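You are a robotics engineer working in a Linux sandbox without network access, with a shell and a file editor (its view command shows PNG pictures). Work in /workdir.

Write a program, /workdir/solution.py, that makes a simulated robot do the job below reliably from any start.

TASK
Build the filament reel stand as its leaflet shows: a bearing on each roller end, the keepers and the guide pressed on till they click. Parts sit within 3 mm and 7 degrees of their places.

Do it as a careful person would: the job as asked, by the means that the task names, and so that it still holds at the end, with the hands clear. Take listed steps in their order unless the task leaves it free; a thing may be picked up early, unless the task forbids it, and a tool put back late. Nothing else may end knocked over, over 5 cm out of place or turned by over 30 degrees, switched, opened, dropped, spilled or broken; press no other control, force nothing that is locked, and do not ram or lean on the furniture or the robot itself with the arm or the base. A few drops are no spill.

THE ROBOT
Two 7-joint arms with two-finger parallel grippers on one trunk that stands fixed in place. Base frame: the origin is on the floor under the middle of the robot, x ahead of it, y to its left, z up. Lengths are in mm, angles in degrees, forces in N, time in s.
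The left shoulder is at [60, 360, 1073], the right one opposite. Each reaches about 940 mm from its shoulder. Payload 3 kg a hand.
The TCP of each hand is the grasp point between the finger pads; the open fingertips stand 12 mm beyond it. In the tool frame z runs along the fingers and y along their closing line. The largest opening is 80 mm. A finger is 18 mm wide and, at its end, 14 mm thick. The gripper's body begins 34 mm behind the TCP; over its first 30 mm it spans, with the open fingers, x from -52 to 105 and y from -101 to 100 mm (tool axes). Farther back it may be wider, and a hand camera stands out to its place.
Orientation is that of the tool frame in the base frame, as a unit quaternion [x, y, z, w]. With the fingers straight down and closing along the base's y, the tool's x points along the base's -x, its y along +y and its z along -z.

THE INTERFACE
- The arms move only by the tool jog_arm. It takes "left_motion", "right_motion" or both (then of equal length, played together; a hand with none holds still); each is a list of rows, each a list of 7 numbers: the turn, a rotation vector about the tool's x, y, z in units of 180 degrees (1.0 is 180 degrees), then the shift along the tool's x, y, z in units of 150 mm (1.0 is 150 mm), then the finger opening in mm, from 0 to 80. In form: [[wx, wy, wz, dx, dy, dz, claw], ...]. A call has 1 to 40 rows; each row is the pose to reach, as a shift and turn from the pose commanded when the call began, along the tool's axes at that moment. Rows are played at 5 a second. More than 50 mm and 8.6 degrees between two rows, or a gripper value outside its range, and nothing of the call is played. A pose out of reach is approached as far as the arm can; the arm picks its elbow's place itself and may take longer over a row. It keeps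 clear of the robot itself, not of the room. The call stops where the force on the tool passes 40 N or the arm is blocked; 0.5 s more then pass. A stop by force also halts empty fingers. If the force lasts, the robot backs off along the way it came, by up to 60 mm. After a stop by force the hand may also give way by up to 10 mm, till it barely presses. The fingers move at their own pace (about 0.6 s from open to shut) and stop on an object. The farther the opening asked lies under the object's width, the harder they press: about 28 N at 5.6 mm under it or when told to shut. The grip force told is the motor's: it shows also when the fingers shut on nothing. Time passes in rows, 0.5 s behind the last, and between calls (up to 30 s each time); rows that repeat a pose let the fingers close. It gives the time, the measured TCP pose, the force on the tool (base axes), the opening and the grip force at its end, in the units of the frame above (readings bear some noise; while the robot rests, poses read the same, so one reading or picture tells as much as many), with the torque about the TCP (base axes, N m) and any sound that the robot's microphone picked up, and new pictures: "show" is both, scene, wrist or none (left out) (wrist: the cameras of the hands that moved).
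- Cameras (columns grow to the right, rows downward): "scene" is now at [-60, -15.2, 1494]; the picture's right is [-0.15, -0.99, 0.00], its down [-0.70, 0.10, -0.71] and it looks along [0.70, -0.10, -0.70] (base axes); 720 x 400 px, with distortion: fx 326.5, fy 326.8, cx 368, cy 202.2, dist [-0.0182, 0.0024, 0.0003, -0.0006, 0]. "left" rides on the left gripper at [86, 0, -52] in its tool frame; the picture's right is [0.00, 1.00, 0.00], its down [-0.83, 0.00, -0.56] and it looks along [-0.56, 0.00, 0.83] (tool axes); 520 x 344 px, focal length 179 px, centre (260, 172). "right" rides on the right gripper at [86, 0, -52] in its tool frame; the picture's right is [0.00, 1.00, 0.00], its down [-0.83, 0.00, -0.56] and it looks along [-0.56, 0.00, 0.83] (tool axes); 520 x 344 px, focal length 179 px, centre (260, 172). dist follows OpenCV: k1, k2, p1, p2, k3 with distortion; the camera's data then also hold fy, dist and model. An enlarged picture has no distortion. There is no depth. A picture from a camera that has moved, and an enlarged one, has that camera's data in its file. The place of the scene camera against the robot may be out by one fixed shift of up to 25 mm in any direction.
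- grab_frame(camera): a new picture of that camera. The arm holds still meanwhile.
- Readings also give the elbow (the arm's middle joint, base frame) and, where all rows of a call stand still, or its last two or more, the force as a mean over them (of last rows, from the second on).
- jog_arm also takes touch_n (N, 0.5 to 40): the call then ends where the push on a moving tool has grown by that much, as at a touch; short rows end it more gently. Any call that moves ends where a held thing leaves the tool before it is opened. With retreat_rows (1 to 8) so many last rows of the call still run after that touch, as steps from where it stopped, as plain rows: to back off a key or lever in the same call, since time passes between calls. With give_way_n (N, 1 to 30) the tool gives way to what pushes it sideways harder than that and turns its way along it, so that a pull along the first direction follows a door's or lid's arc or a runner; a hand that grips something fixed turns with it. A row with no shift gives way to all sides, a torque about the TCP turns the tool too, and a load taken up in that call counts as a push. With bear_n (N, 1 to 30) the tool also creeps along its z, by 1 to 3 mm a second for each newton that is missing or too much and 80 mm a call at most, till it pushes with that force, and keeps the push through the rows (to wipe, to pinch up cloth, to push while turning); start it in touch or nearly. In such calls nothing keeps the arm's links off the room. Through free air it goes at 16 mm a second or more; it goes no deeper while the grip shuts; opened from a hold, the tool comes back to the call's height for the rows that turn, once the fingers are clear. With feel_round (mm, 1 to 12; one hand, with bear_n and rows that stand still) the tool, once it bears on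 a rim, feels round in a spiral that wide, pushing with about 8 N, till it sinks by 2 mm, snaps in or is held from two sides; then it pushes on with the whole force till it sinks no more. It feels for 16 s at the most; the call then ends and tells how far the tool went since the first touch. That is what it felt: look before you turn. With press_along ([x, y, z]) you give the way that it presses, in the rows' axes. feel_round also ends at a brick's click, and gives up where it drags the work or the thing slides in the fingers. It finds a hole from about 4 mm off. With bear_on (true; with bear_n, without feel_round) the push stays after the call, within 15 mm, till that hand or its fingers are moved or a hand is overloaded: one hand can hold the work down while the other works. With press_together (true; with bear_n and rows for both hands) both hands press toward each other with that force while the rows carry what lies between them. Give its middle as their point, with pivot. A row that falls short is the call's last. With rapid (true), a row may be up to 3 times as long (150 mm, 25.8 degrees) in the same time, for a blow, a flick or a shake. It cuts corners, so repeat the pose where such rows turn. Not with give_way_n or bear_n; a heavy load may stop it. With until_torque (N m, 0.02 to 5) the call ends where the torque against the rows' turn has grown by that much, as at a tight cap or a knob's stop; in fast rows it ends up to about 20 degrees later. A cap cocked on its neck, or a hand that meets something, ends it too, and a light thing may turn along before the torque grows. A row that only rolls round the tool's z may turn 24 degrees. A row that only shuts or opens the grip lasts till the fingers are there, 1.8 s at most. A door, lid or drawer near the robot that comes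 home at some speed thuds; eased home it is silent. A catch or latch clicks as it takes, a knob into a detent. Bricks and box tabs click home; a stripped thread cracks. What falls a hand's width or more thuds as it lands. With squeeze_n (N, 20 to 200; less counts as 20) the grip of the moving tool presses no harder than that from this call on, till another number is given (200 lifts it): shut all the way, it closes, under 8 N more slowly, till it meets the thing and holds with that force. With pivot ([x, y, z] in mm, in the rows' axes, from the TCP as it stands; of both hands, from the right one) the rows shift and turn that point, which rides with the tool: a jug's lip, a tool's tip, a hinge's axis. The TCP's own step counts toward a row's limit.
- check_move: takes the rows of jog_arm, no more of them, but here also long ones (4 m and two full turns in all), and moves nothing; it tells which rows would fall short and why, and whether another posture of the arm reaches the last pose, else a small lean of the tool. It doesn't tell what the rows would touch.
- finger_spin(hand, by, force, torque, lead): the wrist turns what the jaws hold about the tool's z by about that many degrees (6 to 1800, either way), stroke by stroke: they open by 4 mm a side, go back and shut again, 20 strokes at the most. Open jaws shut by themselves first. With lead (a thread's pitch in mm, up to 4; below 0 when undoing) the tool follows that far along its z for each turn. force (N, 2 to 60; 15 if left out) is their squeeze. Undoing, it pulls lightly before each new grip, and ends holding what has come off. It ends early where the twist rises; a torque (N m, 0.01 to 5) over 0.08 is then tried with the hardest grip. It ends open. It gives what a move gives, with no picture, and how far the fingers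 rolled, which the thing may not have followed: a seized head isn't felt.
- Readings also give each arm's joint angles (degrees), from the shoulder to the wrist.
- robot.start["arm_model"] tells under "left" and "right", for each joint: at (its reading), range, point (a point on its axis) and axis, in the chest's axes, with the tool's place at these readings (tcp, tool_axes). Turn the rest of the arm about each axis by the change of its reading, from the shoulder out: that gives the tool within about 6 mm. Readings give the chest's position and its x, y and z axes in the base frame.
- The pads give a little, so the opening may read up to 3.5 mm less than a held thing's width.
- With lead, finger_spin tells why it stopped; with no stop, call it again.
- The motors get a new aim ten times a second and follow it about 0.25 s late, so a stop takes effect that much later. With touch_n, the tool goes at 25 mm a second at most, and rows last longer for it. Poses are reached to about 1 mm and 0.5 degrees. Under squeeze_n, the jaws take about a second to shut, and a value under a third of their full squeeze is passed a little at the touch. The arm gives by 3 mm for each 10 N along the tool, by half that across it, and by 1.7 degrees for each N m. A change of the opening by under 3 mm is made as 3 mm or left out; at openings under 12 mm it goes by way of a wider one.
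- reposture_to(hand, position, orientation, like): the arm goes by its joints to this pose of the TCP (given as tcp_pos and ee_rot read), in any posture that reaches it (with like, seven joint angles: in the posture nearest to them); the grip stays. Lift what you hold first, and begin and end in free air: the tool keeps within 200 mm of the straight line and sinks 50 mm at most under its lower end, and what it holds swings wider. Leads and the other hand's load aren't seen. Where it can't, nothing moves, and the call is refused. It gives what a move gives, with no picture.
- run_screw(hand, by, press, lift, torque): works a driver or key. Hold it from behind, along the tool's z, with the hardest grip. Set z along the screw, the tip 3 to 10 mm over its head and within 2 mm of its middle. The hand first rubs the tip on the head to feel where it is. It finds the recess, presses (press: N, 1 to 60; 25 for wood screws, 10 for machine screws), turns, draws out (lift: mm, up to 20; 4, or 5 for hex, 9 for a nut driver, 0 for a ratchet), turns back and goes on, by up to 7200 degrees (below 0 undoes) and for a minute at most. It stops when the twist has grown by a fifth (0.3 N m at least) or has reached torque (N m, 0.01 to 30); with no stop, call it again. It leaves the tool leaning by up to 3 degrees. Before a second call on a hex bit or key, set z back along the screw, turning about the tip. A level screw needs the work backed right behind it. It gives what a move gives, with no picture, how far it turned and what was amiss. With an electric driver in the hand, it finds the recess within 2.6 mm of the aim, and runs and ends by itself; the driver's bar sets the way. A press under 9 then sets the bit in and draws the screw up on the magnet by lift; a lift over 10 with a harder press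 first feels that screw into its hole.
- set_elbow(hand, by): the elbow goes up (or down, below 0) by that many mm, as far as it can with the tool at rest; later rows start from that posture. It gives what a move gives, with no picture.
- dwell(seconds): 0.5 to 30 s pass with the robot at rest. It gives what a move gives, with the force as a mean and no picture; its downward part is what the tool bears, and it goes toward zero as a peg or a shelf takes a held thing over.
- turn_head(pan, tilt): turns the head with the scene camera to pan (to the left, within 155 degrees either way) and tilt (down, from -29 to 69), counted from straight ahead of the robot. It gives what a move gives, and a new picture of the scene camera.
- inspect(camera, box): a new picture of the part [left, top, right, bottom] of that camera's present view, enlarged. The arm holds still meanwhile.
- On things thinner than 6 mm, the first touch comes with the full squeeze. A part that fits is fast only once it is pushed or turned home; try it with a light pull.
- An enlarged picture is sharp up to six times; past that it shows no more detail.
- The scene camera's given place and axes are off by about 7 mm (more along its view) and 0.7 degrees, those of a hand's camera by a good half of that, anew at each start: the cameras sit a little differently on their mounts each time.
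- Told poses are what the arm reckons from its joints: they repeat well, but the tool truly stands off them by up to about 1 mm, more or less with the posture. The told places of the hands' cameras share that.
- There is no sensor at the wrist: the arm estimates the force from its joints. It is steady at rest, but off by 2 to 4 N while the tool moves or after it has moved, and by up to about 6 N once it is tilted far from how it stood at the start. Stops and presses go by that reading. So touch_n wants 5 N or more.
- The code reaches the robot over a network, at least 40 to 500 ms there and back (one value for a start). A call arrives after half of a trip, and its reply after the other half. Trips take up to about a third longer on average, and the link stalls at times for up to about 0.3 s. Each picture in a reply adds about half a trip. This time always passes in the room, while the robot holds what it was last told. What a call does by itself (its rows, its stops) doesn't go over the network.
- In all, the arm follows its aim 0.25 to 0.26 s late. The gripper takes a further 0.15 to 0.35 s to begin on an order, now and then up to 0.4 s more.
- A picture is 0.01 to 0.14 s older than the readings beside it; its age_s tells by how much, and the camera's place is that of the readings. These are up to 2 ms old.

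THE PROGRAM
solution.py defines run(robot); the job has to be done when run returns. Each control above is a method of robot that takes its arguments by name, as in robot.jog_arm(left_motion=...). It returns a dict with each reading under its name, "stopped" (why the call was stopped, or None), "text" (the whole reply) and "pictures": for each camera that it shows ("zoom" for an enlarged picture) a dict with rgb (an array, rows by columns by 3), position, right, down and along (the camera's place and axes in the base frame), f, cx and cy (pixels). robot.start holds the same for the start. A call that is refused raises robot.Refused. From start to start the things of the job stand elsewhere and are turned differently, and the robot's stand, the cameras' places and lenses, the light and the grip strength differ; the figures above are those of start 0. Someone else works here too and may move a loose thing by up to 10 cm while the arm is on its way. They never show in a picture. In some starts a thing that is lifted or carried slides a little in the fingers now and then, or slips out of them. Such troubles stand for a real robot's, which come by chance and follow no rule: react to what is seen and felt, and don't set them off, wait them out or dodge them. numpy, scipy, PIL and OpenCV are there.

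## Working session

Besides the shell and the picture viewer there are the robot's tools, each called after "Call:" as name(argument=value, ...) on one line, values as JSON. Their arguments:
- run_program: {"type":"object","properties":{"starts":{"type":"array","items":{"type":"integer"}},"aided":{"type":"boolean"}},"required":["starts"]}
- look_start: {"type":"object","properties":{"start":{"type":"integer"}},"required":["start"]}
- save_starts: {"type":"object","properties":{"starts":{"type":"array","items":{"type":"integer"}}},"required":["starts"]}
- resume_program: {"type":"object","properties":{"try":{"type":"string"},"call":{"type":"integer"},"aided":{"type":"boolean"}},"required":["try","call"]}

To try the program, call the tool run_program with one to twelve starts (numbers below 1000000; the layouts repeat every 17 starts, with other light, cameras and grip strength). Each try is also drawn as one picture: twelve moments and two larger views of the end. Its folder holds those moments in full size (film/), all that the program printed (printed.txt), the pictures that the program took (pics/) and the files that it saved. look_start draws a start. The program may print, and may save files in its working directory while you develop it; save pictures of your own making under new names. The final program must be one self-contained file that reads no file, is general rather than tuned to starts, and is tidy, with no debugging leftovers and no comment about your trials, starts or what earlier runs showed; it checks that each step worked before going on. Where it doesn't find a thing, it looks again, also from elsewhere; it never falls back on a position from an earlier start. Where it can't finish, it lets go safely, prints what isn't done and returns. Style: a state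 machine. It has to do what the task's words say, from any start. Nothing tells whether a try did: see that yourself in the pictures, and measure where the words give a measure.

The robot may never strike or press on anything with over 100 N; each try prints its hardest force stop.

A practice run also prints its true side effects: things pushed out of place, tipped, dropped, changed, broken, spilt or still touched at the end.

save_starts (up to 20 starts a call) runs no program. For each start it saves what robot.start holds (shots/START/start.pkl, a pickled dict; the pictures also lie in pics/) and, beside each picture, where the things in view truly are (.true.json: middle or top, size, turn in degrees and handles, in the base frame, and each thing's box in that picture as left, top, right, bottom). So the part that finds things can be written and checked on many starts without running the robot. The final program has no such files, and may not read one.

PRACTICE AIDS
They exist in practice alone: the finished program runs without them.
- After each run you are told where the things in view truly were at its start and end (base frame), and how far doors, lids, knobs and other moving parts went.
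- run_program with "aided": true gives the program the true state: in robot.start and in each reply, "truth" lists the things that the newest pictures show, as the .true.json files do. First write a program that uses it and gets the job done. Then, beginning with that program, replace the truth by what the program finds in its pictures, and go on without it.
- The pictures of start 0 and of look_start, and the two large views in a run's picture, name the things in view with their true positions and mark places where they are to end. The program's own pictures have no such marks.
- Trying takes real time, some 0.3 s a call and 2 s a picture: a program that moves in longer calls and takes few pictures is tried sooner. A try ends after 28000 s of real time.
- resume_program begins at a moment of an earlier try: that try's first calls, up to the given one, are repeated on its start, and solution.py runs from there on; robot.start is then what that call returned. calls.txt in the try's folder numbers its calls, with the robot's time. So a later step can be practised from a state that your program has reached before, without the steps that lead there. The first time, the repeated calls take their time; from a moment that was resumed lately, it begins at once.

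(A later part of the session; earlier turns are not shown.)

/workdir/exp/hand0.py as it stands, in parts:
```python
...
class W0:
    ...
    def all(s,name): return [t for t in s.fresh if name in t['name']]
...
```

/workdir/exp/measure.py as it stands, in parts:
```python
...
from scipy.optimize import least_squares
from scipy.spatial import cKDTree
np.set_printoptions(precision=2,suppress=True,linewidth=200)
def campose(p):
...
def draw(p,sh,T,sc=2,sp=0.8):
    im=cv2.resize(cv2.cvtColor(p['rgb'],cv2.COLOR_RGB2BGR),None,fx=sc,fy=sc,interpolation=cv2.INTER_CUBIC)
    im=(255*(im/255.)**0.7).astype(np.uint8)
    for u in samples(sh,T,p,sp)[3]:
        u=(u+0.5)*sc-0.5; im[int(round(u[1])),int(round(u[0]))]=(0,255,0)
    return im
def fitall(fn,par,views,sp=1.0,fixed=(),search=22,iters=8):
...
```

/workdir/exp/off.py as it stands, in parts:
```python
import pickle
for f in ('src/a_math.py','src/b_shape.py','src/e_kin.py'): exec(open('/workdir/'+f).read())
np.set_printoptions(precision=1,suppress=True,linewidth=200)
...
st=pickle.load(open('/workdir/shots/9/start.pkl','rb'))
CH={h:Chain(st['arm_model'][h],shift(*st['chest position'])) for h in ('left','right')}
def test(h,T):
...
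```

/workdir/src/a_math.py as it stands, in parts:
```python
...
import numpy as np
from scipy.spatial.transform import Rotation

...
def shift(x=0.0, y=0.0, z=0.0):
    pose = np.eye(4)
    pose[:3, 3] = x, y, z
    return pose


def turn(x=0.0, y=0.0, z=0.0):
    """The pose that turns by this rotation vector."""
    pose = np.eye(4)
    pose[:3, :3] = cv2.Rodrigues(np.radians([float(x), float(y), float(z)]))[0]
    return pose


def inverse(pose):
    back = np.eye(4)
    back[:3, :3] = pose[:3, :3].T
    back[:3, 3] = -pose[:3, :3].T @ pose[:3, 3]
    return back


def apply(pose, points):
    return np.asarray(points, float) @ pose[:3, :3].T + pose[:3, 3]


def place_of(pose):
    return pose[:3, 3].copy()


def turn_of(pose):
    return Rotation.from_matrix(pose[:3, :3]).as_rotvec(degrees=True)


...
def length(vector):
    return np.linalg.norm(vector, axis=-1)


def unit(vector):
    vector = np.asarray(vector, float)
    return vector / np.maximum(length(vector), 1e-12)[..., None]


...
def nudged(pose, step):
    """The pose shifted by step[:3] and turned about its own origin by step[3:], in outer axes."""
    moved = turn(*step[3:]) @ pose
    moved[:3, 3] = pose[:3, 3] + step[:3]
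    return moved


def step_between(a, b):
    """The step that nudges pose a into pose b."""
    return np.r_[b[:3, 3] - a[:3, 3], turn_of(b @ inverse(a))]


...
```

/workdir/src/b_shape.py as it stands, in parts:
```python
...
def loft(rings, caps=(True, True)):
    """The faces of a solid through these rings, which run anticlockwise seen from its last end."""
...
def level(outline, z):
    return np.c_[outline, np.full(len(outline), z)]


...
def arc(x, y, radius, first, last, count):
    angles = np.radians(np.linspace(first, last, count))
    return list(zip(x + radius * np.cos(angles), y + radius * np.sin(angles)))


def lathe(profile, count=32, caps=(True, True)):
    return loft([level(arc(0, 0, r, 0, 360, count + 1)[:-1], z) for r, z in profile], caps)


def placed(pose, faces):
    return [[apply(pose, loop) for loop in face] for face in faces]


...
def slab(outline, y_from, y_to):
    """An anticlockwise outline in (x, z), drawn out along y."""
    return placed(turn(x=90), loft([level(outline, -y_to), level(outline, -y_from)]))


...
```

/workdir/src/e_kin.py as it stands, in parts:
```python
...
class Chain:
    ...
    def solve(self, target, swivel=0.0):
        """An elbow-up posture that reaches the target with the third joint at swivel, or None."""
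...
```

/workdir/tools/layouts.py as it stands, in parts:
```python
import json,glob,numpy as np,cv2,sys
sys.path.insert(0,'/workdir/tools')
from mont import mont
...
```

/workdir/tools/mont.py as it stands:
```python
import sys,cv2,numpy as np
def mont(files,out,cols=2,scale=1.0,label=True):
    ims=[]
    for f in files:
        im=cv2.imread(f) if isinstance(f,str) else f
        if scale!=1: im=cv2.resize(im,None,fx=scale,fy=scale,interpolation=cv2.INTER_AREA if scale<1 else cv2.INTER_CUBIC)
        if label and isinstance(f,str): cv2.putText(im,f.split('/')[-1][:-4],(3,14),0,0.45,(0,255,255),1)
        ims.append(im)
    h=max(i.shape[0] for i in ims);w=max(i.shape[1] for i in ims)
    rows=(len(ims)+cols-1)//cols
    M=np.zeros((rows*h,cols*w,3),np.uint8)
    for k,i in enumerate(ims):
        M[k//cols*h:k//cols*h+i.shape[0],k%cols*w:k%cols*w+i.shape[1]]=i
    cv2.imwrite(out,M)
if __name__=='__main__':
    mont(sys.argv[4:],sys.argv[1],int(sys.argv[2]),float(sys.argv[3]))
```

View /workdir/view/a.png

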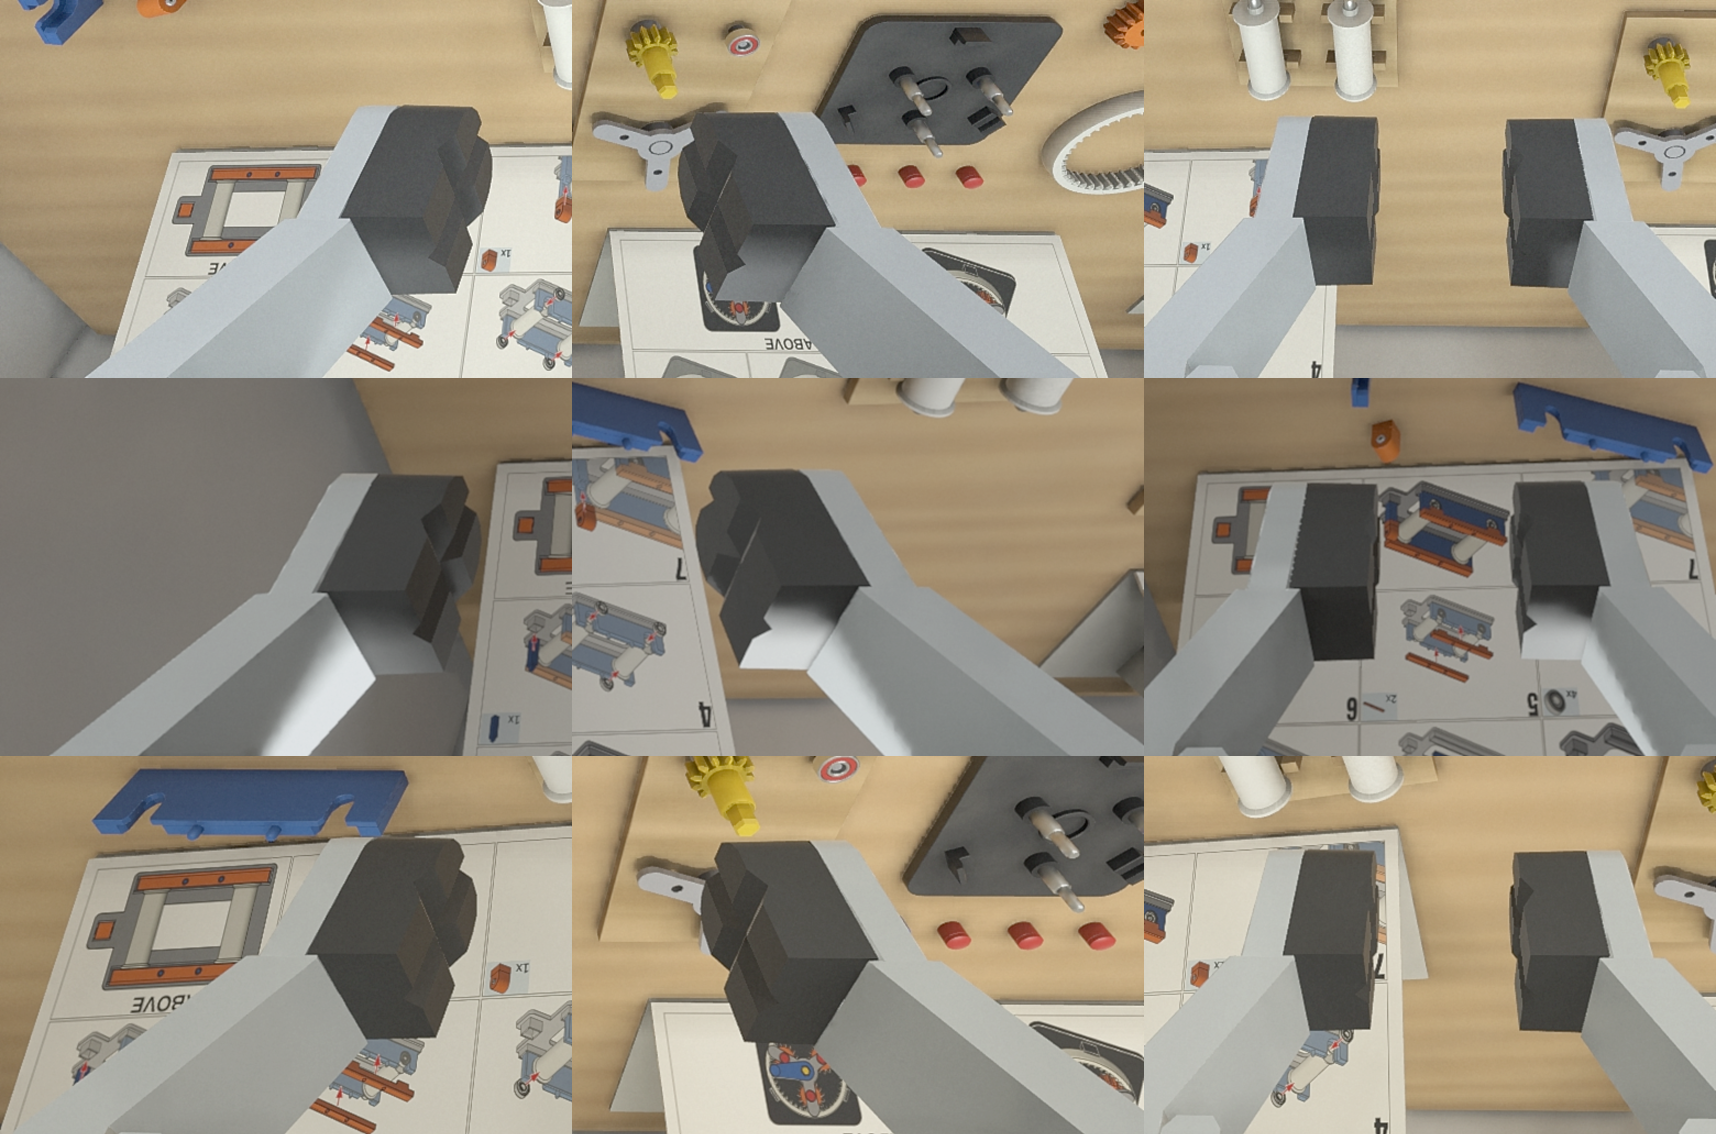

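```bash
cd /workdir; python - <<'E'
s=open('src/a_math.py').read()
s=s.replace("from scipy.spatial.transform","from scipy.spatial import cKDTree\nfrom scipy.spatial.transform")
s+='''

def pose_from(axes, place):
    pose = shift(*place)
    pose[:3, :3] = Rotation.from_matrix(np.transpose(axes)).as_matrix()
    return pose


UP = np.array([0.0, 0.0, 1.0])
DOWN = turn(y=180)
'''
open('src/a_math.py','w').write(s)
E
cat > src/d_view.py <<'E'


# ---------------------------------------------------------------- fitting shapes to pictures

def find_edges(rgb):
    """The places (to a fraction of a pixel) and the normals of a picture's edges."""
    smooth = cv2.GaussianBlur(rgb.astype(np.float32), (0, 0), 1.0)
    gx, gy = cv2.Scharr(smooth, -1, 1, 0) / 32, cv2.Scharr(smooth, -1, 0, 1) / 32
    xx, xy, yy = (gx * gx).mean(2), (gx * gy).mean(2), (gy * gy).mean(2)
    slope = np.sqrt((xx + yy) / 2 + np.hypot((xx - yy) / 2, xy))
    angle = 0.5 * np.arctan2(2 * xy, xx - yy)
    normal = np.dstack([np.cos(angle), np.sin(angle)])
    grid = np.dstack(np.meshgrid(*map(np.arange, slope.shape[::-1]))).astype(np.float32)
    ahead, behind = (cv2.remap(slope, grid + way * normal, None, cv2.INTER_LINEAR)
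                     for way in (1, -1))
    contrast = slope / np.sqrt(smooth.mean(2) + 40)
    peak = (slope > ahead) & (slope >= behind) & (contrast > max(0.08, 2.6 * np.median(contrast)))
    peak[:2] = peak[-2:] = peak[:, :2] = peak[:, -2:] = False
    offset = 0.5 * (behind - ahead)[peak] / (behind - 2 * slope + ahead - 1e-6)[peak]
    return grid[peak] + offset[:, None] * normal[peak], normal[peak]


def edge_keys(spots, normals):
    """Coordinates in which edges are close only where they also run the same way."""
    x, y = normals.T
    return np.c_[spots, 4 * (x * x - y * y), 8 * x * y]


def sectors(normals):
    return np.arctan2(normals[:, 1], normals[:, 0]) * 8 / np.pi % 8


class View:
    """A picture with its camera's pose, and the (shape, pose) pairs that may hide things in it."""

    def __init__(self, picture, pose, covers=()):
        self.rgb, self.pose, self.covers = picture["rgb"], pose, list(covers)
        self.eye, self.focal = place_of(pose), picture["f"]
        self.centre = np.array([picture["cx"], picture["cy"]]) - 0.5
        self.size = np.array(self.rgb.shape[1::-1])
        spots, normals = find_edges(self.rgb)
        self.spots, self.normals = np.vstack([spots, (0, 0)]), np.vstack([normals, (1, 0)])
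        self.tree = cKDTree(edge_keys(self.spots, self.normals))
        self.gaps = np.array([self.gap_map(sector) for sector in range(8)])

    def gap_map(self, sector):
        """For each pixel, the distance to the next edge that runs this way."""
        alike = np.abs((sectors(self.normals) - sector + 4) % 8 - 4) < 1
        free = np.ones(self.rgb.shape[:2], np.uint8)
        free[tuple(self.spots[alike].round().astype(int).T[::-1])] = 0
        return cv2.distanceTransform(free, cv2.DIST_L2, 3)

    def pixels(self, points):
        local = apply(inverse(self.pose), points)
        return self.centre + self.focal * local[..., :2] / np.maximum(local[..., 2:], 1.0)

    def rays(self, pixels):
        flat = (np.asarray(pixels, float) - self.centre) / self.focal
        return np.concatenate([flat, np.ones_like(flat[..., :1])], -1) @ self.pose[:3, :3].T

    def on_level(self, pixels, z):
        rays = self.rays(pixels)
        return self.eye + rays * (z - self.eye[2]) / np.minimum(rays[..., 2:], -1e-3)

    def frames(self, points):
        pixels = self.pixels(points)
        return ((pixels > 2) & (pixels < self.size - 3)).all(-1)

    def shows(self, points, covers=()):
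        """Which of the points are in the picture and not hidden."""
        seen = self.frames(points)
        for shape, pose in [*covers, *self.covers]:
            back = inverse(pose)
            seen[seen] = ~shape.hides(apply(back, self.eye), apply(back, points[seen]))
        return seen


class Outline:
    """The edge points of a shape that a view should show, in the shape's own frame."""

    def __init__(self, view, shape, pose, covers, count):
        self.view = view
        points, ways = shape.edge_points(apply(inverse(pose), view.eye), 2.5 / view.focal)
        inside = np.flatnonzero(view.frames(apply(pose, points)))
        tried = inside[::max(1, len(inside) // (2 * count))]
        seen = tried[view.shows(apply(pose, points[tried]), [(shape, pose), *covers])]
        self.pixel_length = 2.5 * len(seen) * len(inside) / max(1, len(tried))
        self.points, self.ways = points[seen], ways[seen]
        self.sectors = sectors(self.drawn(pose)[1]).round().astype(int) % 8
        self.weights = np.bincount(self.sectors, minlength=8)[self.sectors] ** -0.5
        self.weights /= max(self.weights.sum(), 1e-9)

    def drawn(self, pose):
        pixels = self.view.pixels(apply(pose, self.points))
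        run = unit(self.view.pixels(apply(pose, self.points + 0.1 * self.ways)) - pixels)
        return pixels, run[:, ::-1] * (-1, 1)

    def misfits(self, poses, reach):
        """For many poses at once, how far the outline lies from edges: 0 on them, 1 beyond reach."""
        view = self.view
        local = (inverse(view.pose) @ poses)[:, :3].astype(np.float32)
        local = local @ np.c_[self.points, np.ones(len(self.points))].T.astype(np.float32)
        scale = np.float32(view.focal) / np.maximum(local[:, 2], 1)
        column, row = (np.clip(local[:, i] * scale + np.float32(view.centre[i] + 0.5),
                               0, view.size[i] - 1).astype(np.int32) for i in (0, 1))
        return np.minimum(view.gaps[self.sectors, row, column], reach) @ self.weights / reach

    def matched(self, pose, frame):
        """Each point's signed distance to its edge, and how a step in the frame changes that."""
        view = self.view
        pixels, normals = self.drawn(pose)
        nearest = view.tree.query(edge_keys(pixels, normals))[1]
        offsets = view.spots[nearest] - pixels
        gaps = (offsets * normals).sum(1)
        astray = (np.abs((view.normals[nearest] * normals).sum(1)) < 0.9)
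        gaps[astray | (length(offsets) > 1.3 * np.abs(gaps) + 1.5)] = 1e3
        points = apply(pose, self.points)
        depth = np.maximum((points - view.eye) @ view.pose[:3, 2], 1.0)
        pull = np.c_[normals * view.focal, -(normals * (pixels - view.centre)).sum(1)]
        pull = pull / depth[:, None] @ view.pose[:3, :3].T @ frame[:3, :3]
        return gaps, np.c_[pull, np.radians(np.cross(apply(inverse(frame), points), pull))]


class Fit:
    """Seeks a rigid thing near a guess, in one or more (view, shape) sights.

    The spread gives the guess's doubt as shifts along and turns about the axes of the frame.
    The score is the share of the outline that was found as edges.
    """

    def __init__(self, sights, guess, spread, frame=None, covers=(), effort=12000):
        self.guess, self.spread = guess, np.array(spread, float)
        self.frame = shift(*place_of(guess)) if frame is None else frame
        self.pose, self.score, self.merit, self.stray = guess, 0.0, 0.0, 0.0
        if not self.trace(sights, covers, 70):
            return
        starts, reach = self.search(effort)
        steps = [self.refine(start, np.geomspace(1.5 * reach, 2, 7)) for start in starts]
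        step = max(steps, key=lambda step: self.support(step) - self.penalty(step))
        self.pose = self.posed(step)
        if self.trace(sights, covers, 350):
            step = self.refine(step, (3, 2.5, 2, 2, 2))
            self.pose, self.score = self.posed(step), self.support(step)
            self.merit, self.stray = self.score - self.penalty(step), length(step / self.spread)

    def trace(self, sights, covers, count):
        outlines = [Outline(view, shape, self.pose, covers, count) for view, shape in sights]
        self.outlines = [outline for outline in outlines if outline.pixel_length > 30]
        self.pixel_length = sum(outline.pixel_length for outline in self.outlines)
        return bool(self.outlines)

    def posed(self, steps):
        moves = np.broadcast_to(np.eye(4), steps.shape[:-1] + (4, 4)).copy()
        moves[..., :3, :3] = Rotation.from_rotvec(steps[..., 3:], degrees=True).as_matrix()
        moves[..., :3, 3] = steps[..., :3]
        return self.frame @ moves @ inverse(self.frame) @ self.guess

    def penalty(self, steps):
        return 0.004 * length(steps / self.spread) ** 2

    def matched(self, step):
        pose, frame = self.posed(step), self.frame @ shift(*step[:3])
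        gaps, rates = zip(*[outline.matched(pose, frame) for outline in self.outlines])
        weights = np.concatenate([outline.weights for outline in self.outlines])
        return np.concatenate(gaps), np.vstack(rates) * self.spread, weights / weights.sum()

    def search(self, effort):
        """The most promising steps on a grid over the whole spread, and the grid's width."""
        _, rates, weights = self.matched(np.zeros(6))
        _, sways, ways = np.linalg.svd(rates * np.sqrt(weights)[:, None], full_matrices=False)
        pitch = 1.5
        while np.prod(2 * np.round(2.7 * sways / pitch) + 1) > 2 * effort:
            pitch *= 1.1
        ticks = [np.arange(-n, n + 1) for n in np.round(2.7 * sways / pitch)]
        cells = np.stack(np.meshgrid(*ticks), -1).reshape(-1, 6)
        cells = cells[length(cells * pitch / (sways + 1e-9)) < 3.4]
        steps = cells * pitch / (sways + 1e-9) @ ways * self.spread
        reach, poses = max(3.0, 1.6 * pitch), self.posed(steps)
        costs = np.mean([outline.misfits(poses, reach) for outline in self.outlines], 0)
        costs += self.penalty(steps)
        starts = []
        while len(starts) < 3 + effort // 2000 and costs.min() < np.inf:
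            best = costs.argmin()
            starts.append(steps[best])
            costs[length(cells - cells[best]) < 1.8] = np.inf
        return starts, reach

    def refine(self, step, gates):
        for gate in gates:
            gaps, rates, weights = self.matched(step)
            weights = weights * np.maximum(1 - (gaps / gate) ** 2, 0) ** 2 * 600 / gate ** 2
            pull = rates.T @ (weights * gaps) - step / self.spread
            step = step + np.linalg.solve(rates.T * weights @ rates + np.eye(6), pull) * self.spread
        return step

    def support(self, step):
        gaps, _, weights = self.matched(step)
        return float(np.maximum(1 - (gaps / 2) ** 2, 0) @ weights)
E
cat > exp/lib.py <<'E'
import sys,pickle,glob,time,json
for f in sorted(glob.glob('/workdir/src/*.py')): exec(compile(open(f).read(),f,'exec'))
sys.path.insert(0,'/workdir/tools')
from mont import mont
np.set_printoptions(precision=2,suppress=True,linewidth=200)
def campose(p): return pose_from([p['right'],p['down'],p['along']],p['position'])
def canvas(view,sc=1.0,g=0.75):
    im=cv2.resize(cv2.cvtColor(view.rgb,cv2.COLOR_RGB2BGR),None,fx=sc,fy=sc,interpolation=cv2.INTER_CUBIC)
    return (255*(im/255.)**g).astype(np.uint8)
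def dots(im,uv,sc=1.0,col=(0,255,0)):
    for u in (uv+0.5)*sc-0.5:
        x,y=int(round(u[0])),int(round(u[1]))
        if 0<=x<im.shape[1] and 0<=y<im.shape[0]: im[y,x]=col
    return im
def over(view,shape,pose,sc=1.0,im=None,col=(0,255,0),covers=()):
    if im is None: im=canvas(view,sc)
    o=Outline(view,shape,pose,covers,2000)
    return dots(im,o.drawn(pose)[0],sc,col)
def label(im,t): cv2.putText(im,t,(3,14),0,0.45,(0,255,255),1);return im
E
cat > exp/fing.py <<'E'
exec(open('/workdir/exp/lib.py').read())
from scipy.optimize import least_squares
MOUNT=pose_from([(0,1,0),(-0.827,0,-0.562),(-0.562,0,0.827)],(86.3,0,-52.2))
SEG=np.array([[(8,1,11.5),(8,11,11.5)],[(8.8,8,9),(8.8,8,-5)],[(8.8,12.5,9),(9,12.8,-4.5)],[(8.8,.5,-5.6),(8.8,6.5,-5.6)],[(-8.8,.5,-5.6),(-8.8,6.5,-5.6)],
 [(9.5,14,-7),(10.5,23,-20)],[(-9,8,-6.5),(-10.5,17,-20)],[(8,7,-5.8),(-8,7,-5.8)],[(9,7.5,-6.5),(10.5,17,-20)]],float)
class Wires:
    def __init__(s,seg,w):
        a=seg+(0,w/2,0);s.seg=np.vstack([a,a*(1,-1,1)])
    def edge_points(s,eye,sp):
        t=np.linspace(0,1,16)[:,None,None]
        return (s.seg[:,0]*(1-t)+s.seg[:,1]*t).reshape(-1,3),np.tile(unit(s.seg[:,1]-s.seg[:,0]),(16,1))
    def hides(s,eye,p): return np.zeros(len(p),bool)
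C=[]
for s in (9,1,4,6,13):
    S=pickle.load(open(f'/workdir/runs/016_start{s}/shots.pkl','rb'))
    for h in ('left','right'): C.append([(View(x['pic'],MOUNT),x['width']) for x in S if x['cam']==h])
if __name__=='__main__':
    # hand-picked correspondences, camera 0 (montage px / 1.1)
    a,c=C[0][0],C[0][2]
    P={'padback+x':((341,218),(1294,217)),'junction+x':((352,219),(1305,218)),'junction-x':((391,292),(1316,283)),'metalcorner':((297,218),(1252,218)),'padtip':((401,106),(1309,118)),'metaltip':((357,108),(1279,119)),'innerfar':((456,293),(1373,284))}
    for k,(p,q) in P.items():
        p=np.array(p)/1.1;q=(np.array(q)-(1144,0))/1.1
        r=least_squares(lambda x:np.r_[a[0].pixels((x+(0,a[1]/2,0))*(1,-1,1))-p,c[0].pixels((x+(0,c[1]/2,0))*(1,-1,1))-q],np.zeros(3));print(k,r.x,r.fun)
    ims=[]
    for cam in C[:1]:
        f=Fit([(v,Wires(SEG,w)) for v,w in cam],np.eye(4),(4,4,4,.5,.5,.5));print(f.score,step_between(np.eye(4),f.pose))
        ims+=[over(v,Wires(SEG,w),f.pose,1.2) for v,w in cam]
    mont(ims,'/workdir/view/a.png',3)
E
python exp/fing.py
```

```text
padback+x [ 4.11  7.51 -4.17] [-0.    0.94  0.   -1.05]
junction+x [ 4.41  6.03 -4.47] [ 0.    0.99 -0.   -1.1 ]
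junction-x [-12.38   6.24  -4.31] [-0.    0.84  0.   -0.93]
metalcorner [ 3.14 13.13 -3.66] [ 0.    1.39 -0.   -1.55]
padtip [ 0.61  8.61 13.8 ] [ 0.    1.5  -0.   -1.68]
metaltip [ 4.32 12.15 10.69] [ 0.    1.14 -0.   -1.28]
innerfar [-13.04  -1.77  -4.12] [ 0.    0.88 -0.   -0.99]
0.4791232087389891 [-2.24  1.61  0.01 -0.6   0.66 -0.02]
```

View /workdir/view/a.png

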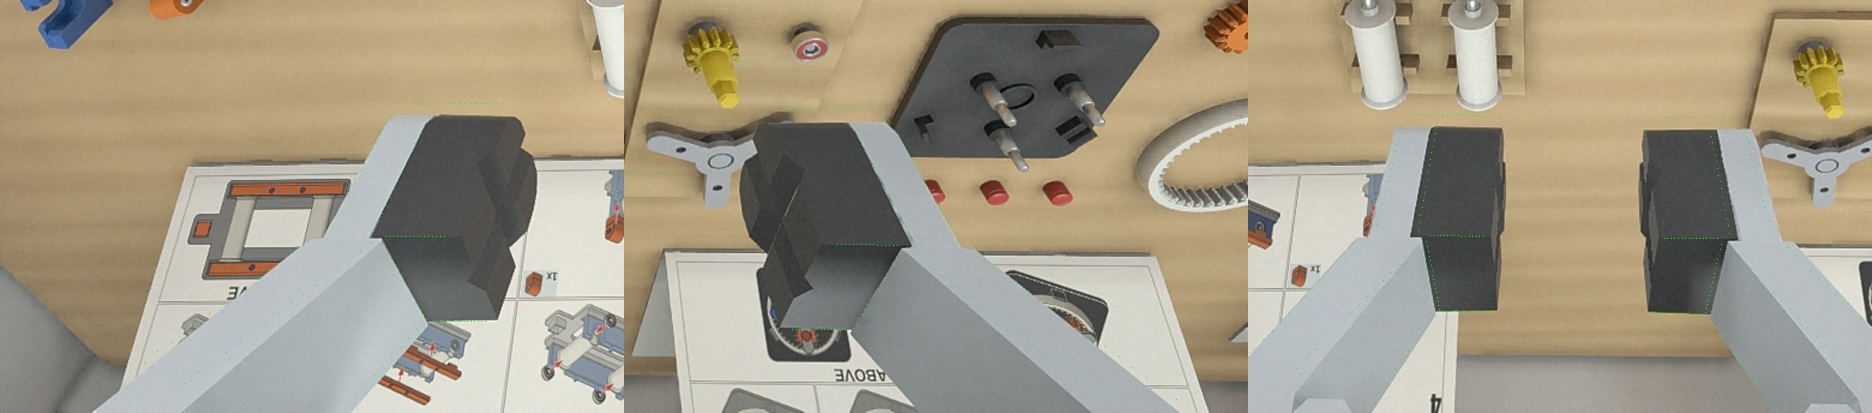

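```bash
cd /workdir; cat > exp/fing2.py <<'E'
__name__='x'
exec(open('/workdir/exp/fing.py').read())
a,c=C[0][0],C[0][2];off=np.array([-4.3,-1.8,1.4])
def line(p,q):
    p=np.array(p)/1.1;q=(np.array(q)-(1144,0))/1.1+(0,-2)
    n=np.cross(*c[0].rays(q));e=c[0].eye+(0,c[1]/2,0);o=a[0].eye+(0,a[1]/2,0)
    return np.array([(o+r*((e-o)@n)/(r@n))*(1,-1,1)-off for r in a[0].rays(p)])
SEG=np.array([[(8.3,1,9.8),(8.3,12.5,9.8)],[(8.7,9.3,8),(8.7,9.3,-5)],[(8.7,13.7,8),(8.7,14.8,-4.5)],[(8.7,.5,-5.6),(8.7,7.5,-5.6)],[(-8.7,.5,-5.6),(-8.7,7,-5.6)],
 line([(290,223),(123,351)],[(1252,218),(1144,328)]),line([(386,297),(310,368)],[(1316,283),(1250,378)]),[(8,7.9,-5.7),(-8,7.9,-5.7)],line([(346,224),(192,360)],[(1305,218),(1180,365)])],float)
print(SEG.reshape(-1,6))
S0=SEG.copy();T=[Fit([(v,Wires(SEG,w)) for v,w in cam],np.eye(4),(4,4,4,.5,.5,.5)).pose for cam in C]
sig=np.full(SEG.shape,1.5);sig[[1,3,4],:,0]=0.05;sig[[3,4,7],:,2]=0.1
for gate in (8,6,4,3,2,2):
    M=[]
    for k,cam in enumerate(C):
        for v,w in cam:
            P,D=Wires(SEG,w).edge_points(0,0);uv=v.pixels(apply(T[k],P));t=unit(v.pixels(apply(T[k],P+.1*D))-uv);n=t[:,::-1]*(-1,1)
            i=v.tree.query(edge_keys(uv,n))[1];ok=(length(v.spots[i]-uv)<gate)&(abs((v.normals[i]*n).sum(1))>.95)
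            M.append((k,v,w,ok,v.spots[i][ok],n[ok]))
    def res(x):
        seg=SEG+x[:SEG.size].reshape(SEG.shape);Ts=[nudged(t,s) for t,s in zip(T,x[SEG.size:].reshape(-1,6))]
        R=[((v.pixels(apply(Ts[k],Wires(seg,w).edge_points(0,0)[0][ok]))-q)*n).sum(1) for k,v,w,ok,q,n in M]
        par=np.r_[(seg[[0,3,4],0]-seg[[0,3,4],1])[:,[0,2]].ravel(),(seg[7,0]-seg[7,1])[1:]]*30
        return np.concatenate(R+[((seg-S0)/sig).ravel(),par]+[turn_of(t)/.4*2 for t in Ts])
    r=least_squares(res,np.zeros(SEG.size+60),loss='soft_l1',f_scale=gate/4,max_nfev=12)
    SEG=SEG+r.x[:SEG.size].reshape(SEG.shape);T=[nudged(t,s) for t,s in zip(T,r.x[SEG.size:].reshape(-1,6))]
    print(gate,len(r.fun),np.median(abs(r.fun)))
print(SEG.reshape(-1,6).round(2).tolist());ims=[]
for cam,t in zip(C,T):
    t0=time.time();f=Fit([(v,Wires(SEG,w)) for v,w in cam],np.eye(4),(4,4,4,.5,.5,.5));dt=time.time()-t0
    g=Fit([(v,Wires(SEG,w)) for v,w in cam[:2]],np.eye(4),(4,4,4,.5,.5,.5));h=Fit([(v,Wires(SEG,w)) for v,w in cam[2:]],np.eye(4),(4,4,4,.5,.5,.5))
    print(round(f.score,2),step_between(MOUNT,inverse(f.pose)@MOUNT),step_between(t,f.pose),step_between(f.pose,g.pose)[:3],step_between(f.pose,h.pose)[:3],round(dt,2))
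    ims+=[over(v,Wires(SEG,w),f.pose,1.2) for v,w in cam]
mont(ims[15:18],'/workdir/view/a.png',3)
E
python exp/fing2.py
```

```text
[[  8.3    1.     9.8    8.3   12.5    9.8 ]
 [  8.7    9.3    8.     8.7    9.3   -5.  ]
 [  8.7   13.7    8.     8.7   14.8   -4.5 ]
 [  8.7    0.5   -5.6    8.7    7.5   -5.6 ]
 [ -8.7    0.5   -5.6   -8.7    7.    -5.6 ]
 [  8.07  15.12  -5.85   8.77  24.42 -19.42]
 [ -7.99   8.43  -6.25  -4.78  12.38 -15.51]
 [  8.     7.9   -5.7   -8.     7.9   -5.7 ]
 [  8.87   8.21  -6.43   8.01  17.61 -19.91]]
8 5395 0.22139405230690698
6 5367 0.20787423820681322
4 5455 0.20293868256358338
3 5376 0.19741217288004653
2 5386 0.19820030545959472
2 5469 0.19387148384216146
[[7.5, 2.0, 10.45, 7.53, 11.1, 10.65], [8.68, 9.39, 7.99, 8.71, 9.37, -4.93], [8.6, 14.27, 7.98, 8.55, 14.38, -4.52], [8.71, 0.57, -5.52, 8.71, 7.47, -5.53], [-8.7, 3.96, -5.59, -8.71, 4.49, -5.6], [8.65, 15.52, -5.61, 9.89, 23.65, -19.72], [-9.21, 8.22, -6.34, -9.99, 13.32, -15.14], [7.99, 7.98, -5.93, -7.9, 7.99, -5.95], [8.78, 8.3, -6.46, 9.98, 16.23, -20.32]]
0.94 [ 4.5  -1.52 -0.94  0.5  -0.12 -0.15] [-0.    0.   -0.01 -0.   -0.04  0.  ] [ 0.   -0.01 -0.  ] [-0.06 -0.    0.05] 0.18
0.96 [ 1.25  0.98 -5.18  0.07  0.45 -0.31] [ 0.01 -0.   -0.01  0.   -0.   -0.  ] [ 0.01  0.03 -0.  ] [-0.12 -0.01  0.09] 0.14
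0.96 [ 2.37  1.79 -3.35  0.11  0.02  0.16] [ 0.01 -0.   -0.01 -0.01 -0.01 -0.01] [ 0.01 -0.03 -0.01] [-0.05 -0.    0.05] 0.14
0.94 [-2.76  4.17 -1.21 -0.29  0.45 -0.21] [-0.01  0.    0.    0.   -0.    0.01] [-0.03  0.04  0.01] [ 0.31  0.01 -0.17] 0.15
0.93 [-1.2   0.84  3.54  0.39  0.12  0.12] [ 0.    0.    0.    0.   -0.01 -0.  ] [0.   0.05 0.  ] [-0.03 -0.01  0.01] 0.15
0.94 [-1.67 -2.36  1.12 -0.3   0.08  0.15] [-0.01  0.    0.    0.   -0.03 -0.  ] [-0.01 -0.01  0.  ] [ 0.1   0.   -0.03] 0.15
0.91 [ 0.25  2.41  2.35  0.19  0.2  -0.08] [ 0.   -0.   -0.01  0.01 -0.02 -0.  ] [ 0.01  0.   -0.01] [-0.12 -0.    0.08] 0.15
0.95 [-8.41 -3.14  4.62 -0.14  0.07 -0.15] [-0.01 -0.    0.01  0.   -0.03 -0.  ] [-0.02 -0.02  0.01] [ 0.17  0.01 -0.09] 0.17
0.94 [-3.98 -1.37  1.64  0.44 -0.08  0.18] [ 0.    0.    0.01 -0.01  0.03 -0.  ] [ 0.01 -0.01 -0.  ] [-0.08 -0.    0.05] 0.15
0.95 [ 0.27 -2.2   2.82 -0.19 -0.21  0.04] [ 0.01  0.01 -0.01  0.01 -0.01  0.02] [ 0.01  0.   -0.01] [-0.13  0.    0.08] 0.15
```

View /workdir/view/a.png

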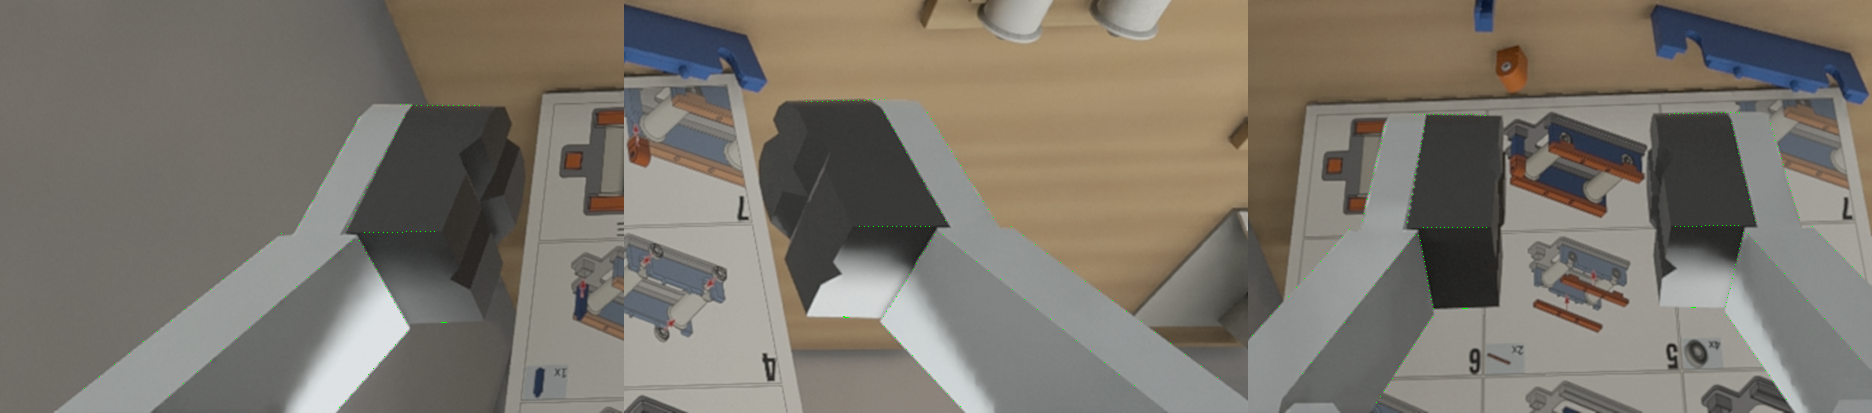

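```bash
cd /workdir; cat > exp/m2.py <<'E'
__name__='x'
exec(open('/workdir/exp/measure.py').read())
def cheek2(p):
    def outl(w,c,cz,zc):
        o=[(-80,0),(80,0),(80,p['H'])]
        for x in (p['X'],-p['X']):
            o+=[(x+w+c,p['H']),(x+w,p['H']-cz)]+arc(x,zc,w/np.cos(np.radians(15)),-15,-165,6)+[(x-w,p['H']-cz),(x-w-c,p['H'])]
        return o+[(-80,p['H'])]
    a=outl(p['w2'],p['c2'],p['cz2'],p['z2']);b=outl(p['w3'],p['c3'],p['cz3'],p['z3'])
    f=slab(outl(p['w1'],p['c1'],p['cz1'],p['z1']),-p['T'],p['ym'])+placed(turn(x=90),loft([level(b,-p['T']),level(a,-p['yc']),level(a,-p['ym']-0.01)]))
    for x in (-p['px'],p['px']):
        f+=placed(shift(x,p['py'],0),lathe([(p['pr'],p['H']),(p['pr'],p['pz']),(p['pr2'],p['pt'])],16))
    return f
P=dict(H=39.8,X=55,w1=6.27,c1=1.8,cz1=2.75,z1=25.6,w2=11.36,c2=1.8,cz2=2.75,z2=25.4,w3=12.3,c3=1.8,cz3=2.75,z3=25.4,yc=5,T=6,ym=-2.2,px=22,py=0,pr=2.95,pz=45.7,pr2=2,pt=47)
def ld(run,i):
    s=pickle.load(open(f'/workdir/runs/{run}/shots.pkl','rb'))[i];p=dict(s['pic'])
    if 'start9' in run:
        M=pose_from([(0,1,0),(-0.827,0,-0.562),(-0.562,0,0.827)],(86.3,0,-52.2));T=s['pose']@nudged(M,np.array([4.5,-1.52,-0.94,0.5,-0.12,-0.15] if s['cam']=='left' else [1.25,0.98,-5.18,0.07,0.45,-0.31]))
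        p.update(right=T[:3,0],down=T[:3,1],along=T[:3,2],position=T[:3,3])
    return p,s
W=shift(699.7,-52,748)@turn(z=.8)
V=[(ld('013_start9',4)[0],W),(ld('014_start9',13)[0],shift(698,-57,748)@turn(z=3)),(ld('012_start9',3)[0],W),(ld('012_start9',6)[0],W),(ld('015_start9',11)[0],shift(699,-54,748)@turn(z=2)),(ld('012_start9',5)[0],W)]
V+=[(ld('004_start1',i)[0],shift(635,-271,740)@turn(z=-10)) for i in (1,2,4,5,0,3)]
out=fitall(cheek2,P,V,fixed=('py',))
mont([draw(V[i][0],out[1],out[2][i],1.7) for i in (0,1,2,8)],'/workdir/view/a.png',2)
V=[]
for i in (2,3,5):
    p,s=ld('013_start9',i);V.append((p,s['pose']@inverse(DOWN@turn(y=55)@shift(8.2,0,-12.8))))
def bearing2(p):
    return lathe([(p['rb'],-2.9),(p['rb']+p['ci'],-3.5),(11-p['co'],-3.5),(11,-3.5+p['co']),(11,3.5-p['co']),(11-p['co'],3.5),(p['ro'],3.5),(p['ro'],p['zs']),(p['ri'],p['zs']),(p['ri'],3.5),(p['rb']+p['ci'],3.5),(p['rb'],3.5-p['ci']),(p['rb'],-2.9)],40,(False,False))
out=fitall(bearing2,dict(rb=4.1,ci=.6,co=.5,ro=9.5,ri=6.1,zs=3.2),V,sp=.4,fixed=('zs',))
for (p,W),T,i in zip(V,out[2],(2,3,5)): print('in tool',apply(inverse(ld('013_start9',i)[1]['pose'])@campose(p)@T,(0,0,0)))
mont([draw(v[0],out[1],T,2.6,.4)[180:750,420:1000] for v,T in zip(V,out[2])],'/workdir/view/b.png',3)
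E
python exp/m2.py
```

```text
{'H': 39.74, 'X': 55.15, 'w1': 6.24, 'c1': 1.81, 'cz1': 3.02, 'z1': 25.68, 'w2': 11.22, 'c2': 1.9, 'cz2': 3.23, 'z2': 25.38, 'w3': 11.24, 'c3': 2.05, 'cz3': 13.15, 'z3': 25.37, 'yc': 5.8, 'T': 5.98, 'ym': -2.5, 'px': 22.05, 'py': 0.0, 'pr': 2.98, 'pz': 45.57, 'pr2': 2.04, 'pt': 46.87} med res 0.25589178090480147
    [ 0.19 -2.16  2.28 -1.07 -0.02 -1.55]
    [-0.32 -1.98  0.16 -2.29  0.18 -0.97]
    [-0.36 -0.91 -0.51 -0.97 -0.19  0.04]
    [ 0.21 -1.08 -0.89 -0.35 -0.22  0.05]
    [-0.78  1.9   0.64  2.89  0.07  0.25]
    [ 0.16 -0.24  0.6  -0.06 -0.31  0.34]
    [ 3.09 -1.32 -0.7   0.25 -0.2   0.09]
    [ 3.39 -0.49 -1.02  0.46 -0.12  0.02]
    [-7.47  2.97 -0.68 -0.28  0.52  0.05]
    [-7.83  2.17 -1.06 -0.44  0.46 -0.06]
    [-4.42 -4.    0.96  0.11 -0.28  0.25]
    [-4.84 -4.63 -0.48 -0.58  0.08 -0.01]
{'rb': 3.94, 'ci': 0.5, 'co': 1.22, 'ro': 9.26, 'ri': 5.99, 'zs': 3.2} med res 0.3597506718212492
    [ 0.01 -0.15 -1.24  0.47 -5.92 -0.5 ]
    [ 0.03 -0.14 -1.26  0.96 -6.02  0.63]
    [-0.04  1.21  0.02 -0.47  0.46 -1.21]
in tool [-9.23  0.15 13.48]
in tool [-9.24  0.14 13.51]
in tool [-7.22 -0.02 12.09]
```

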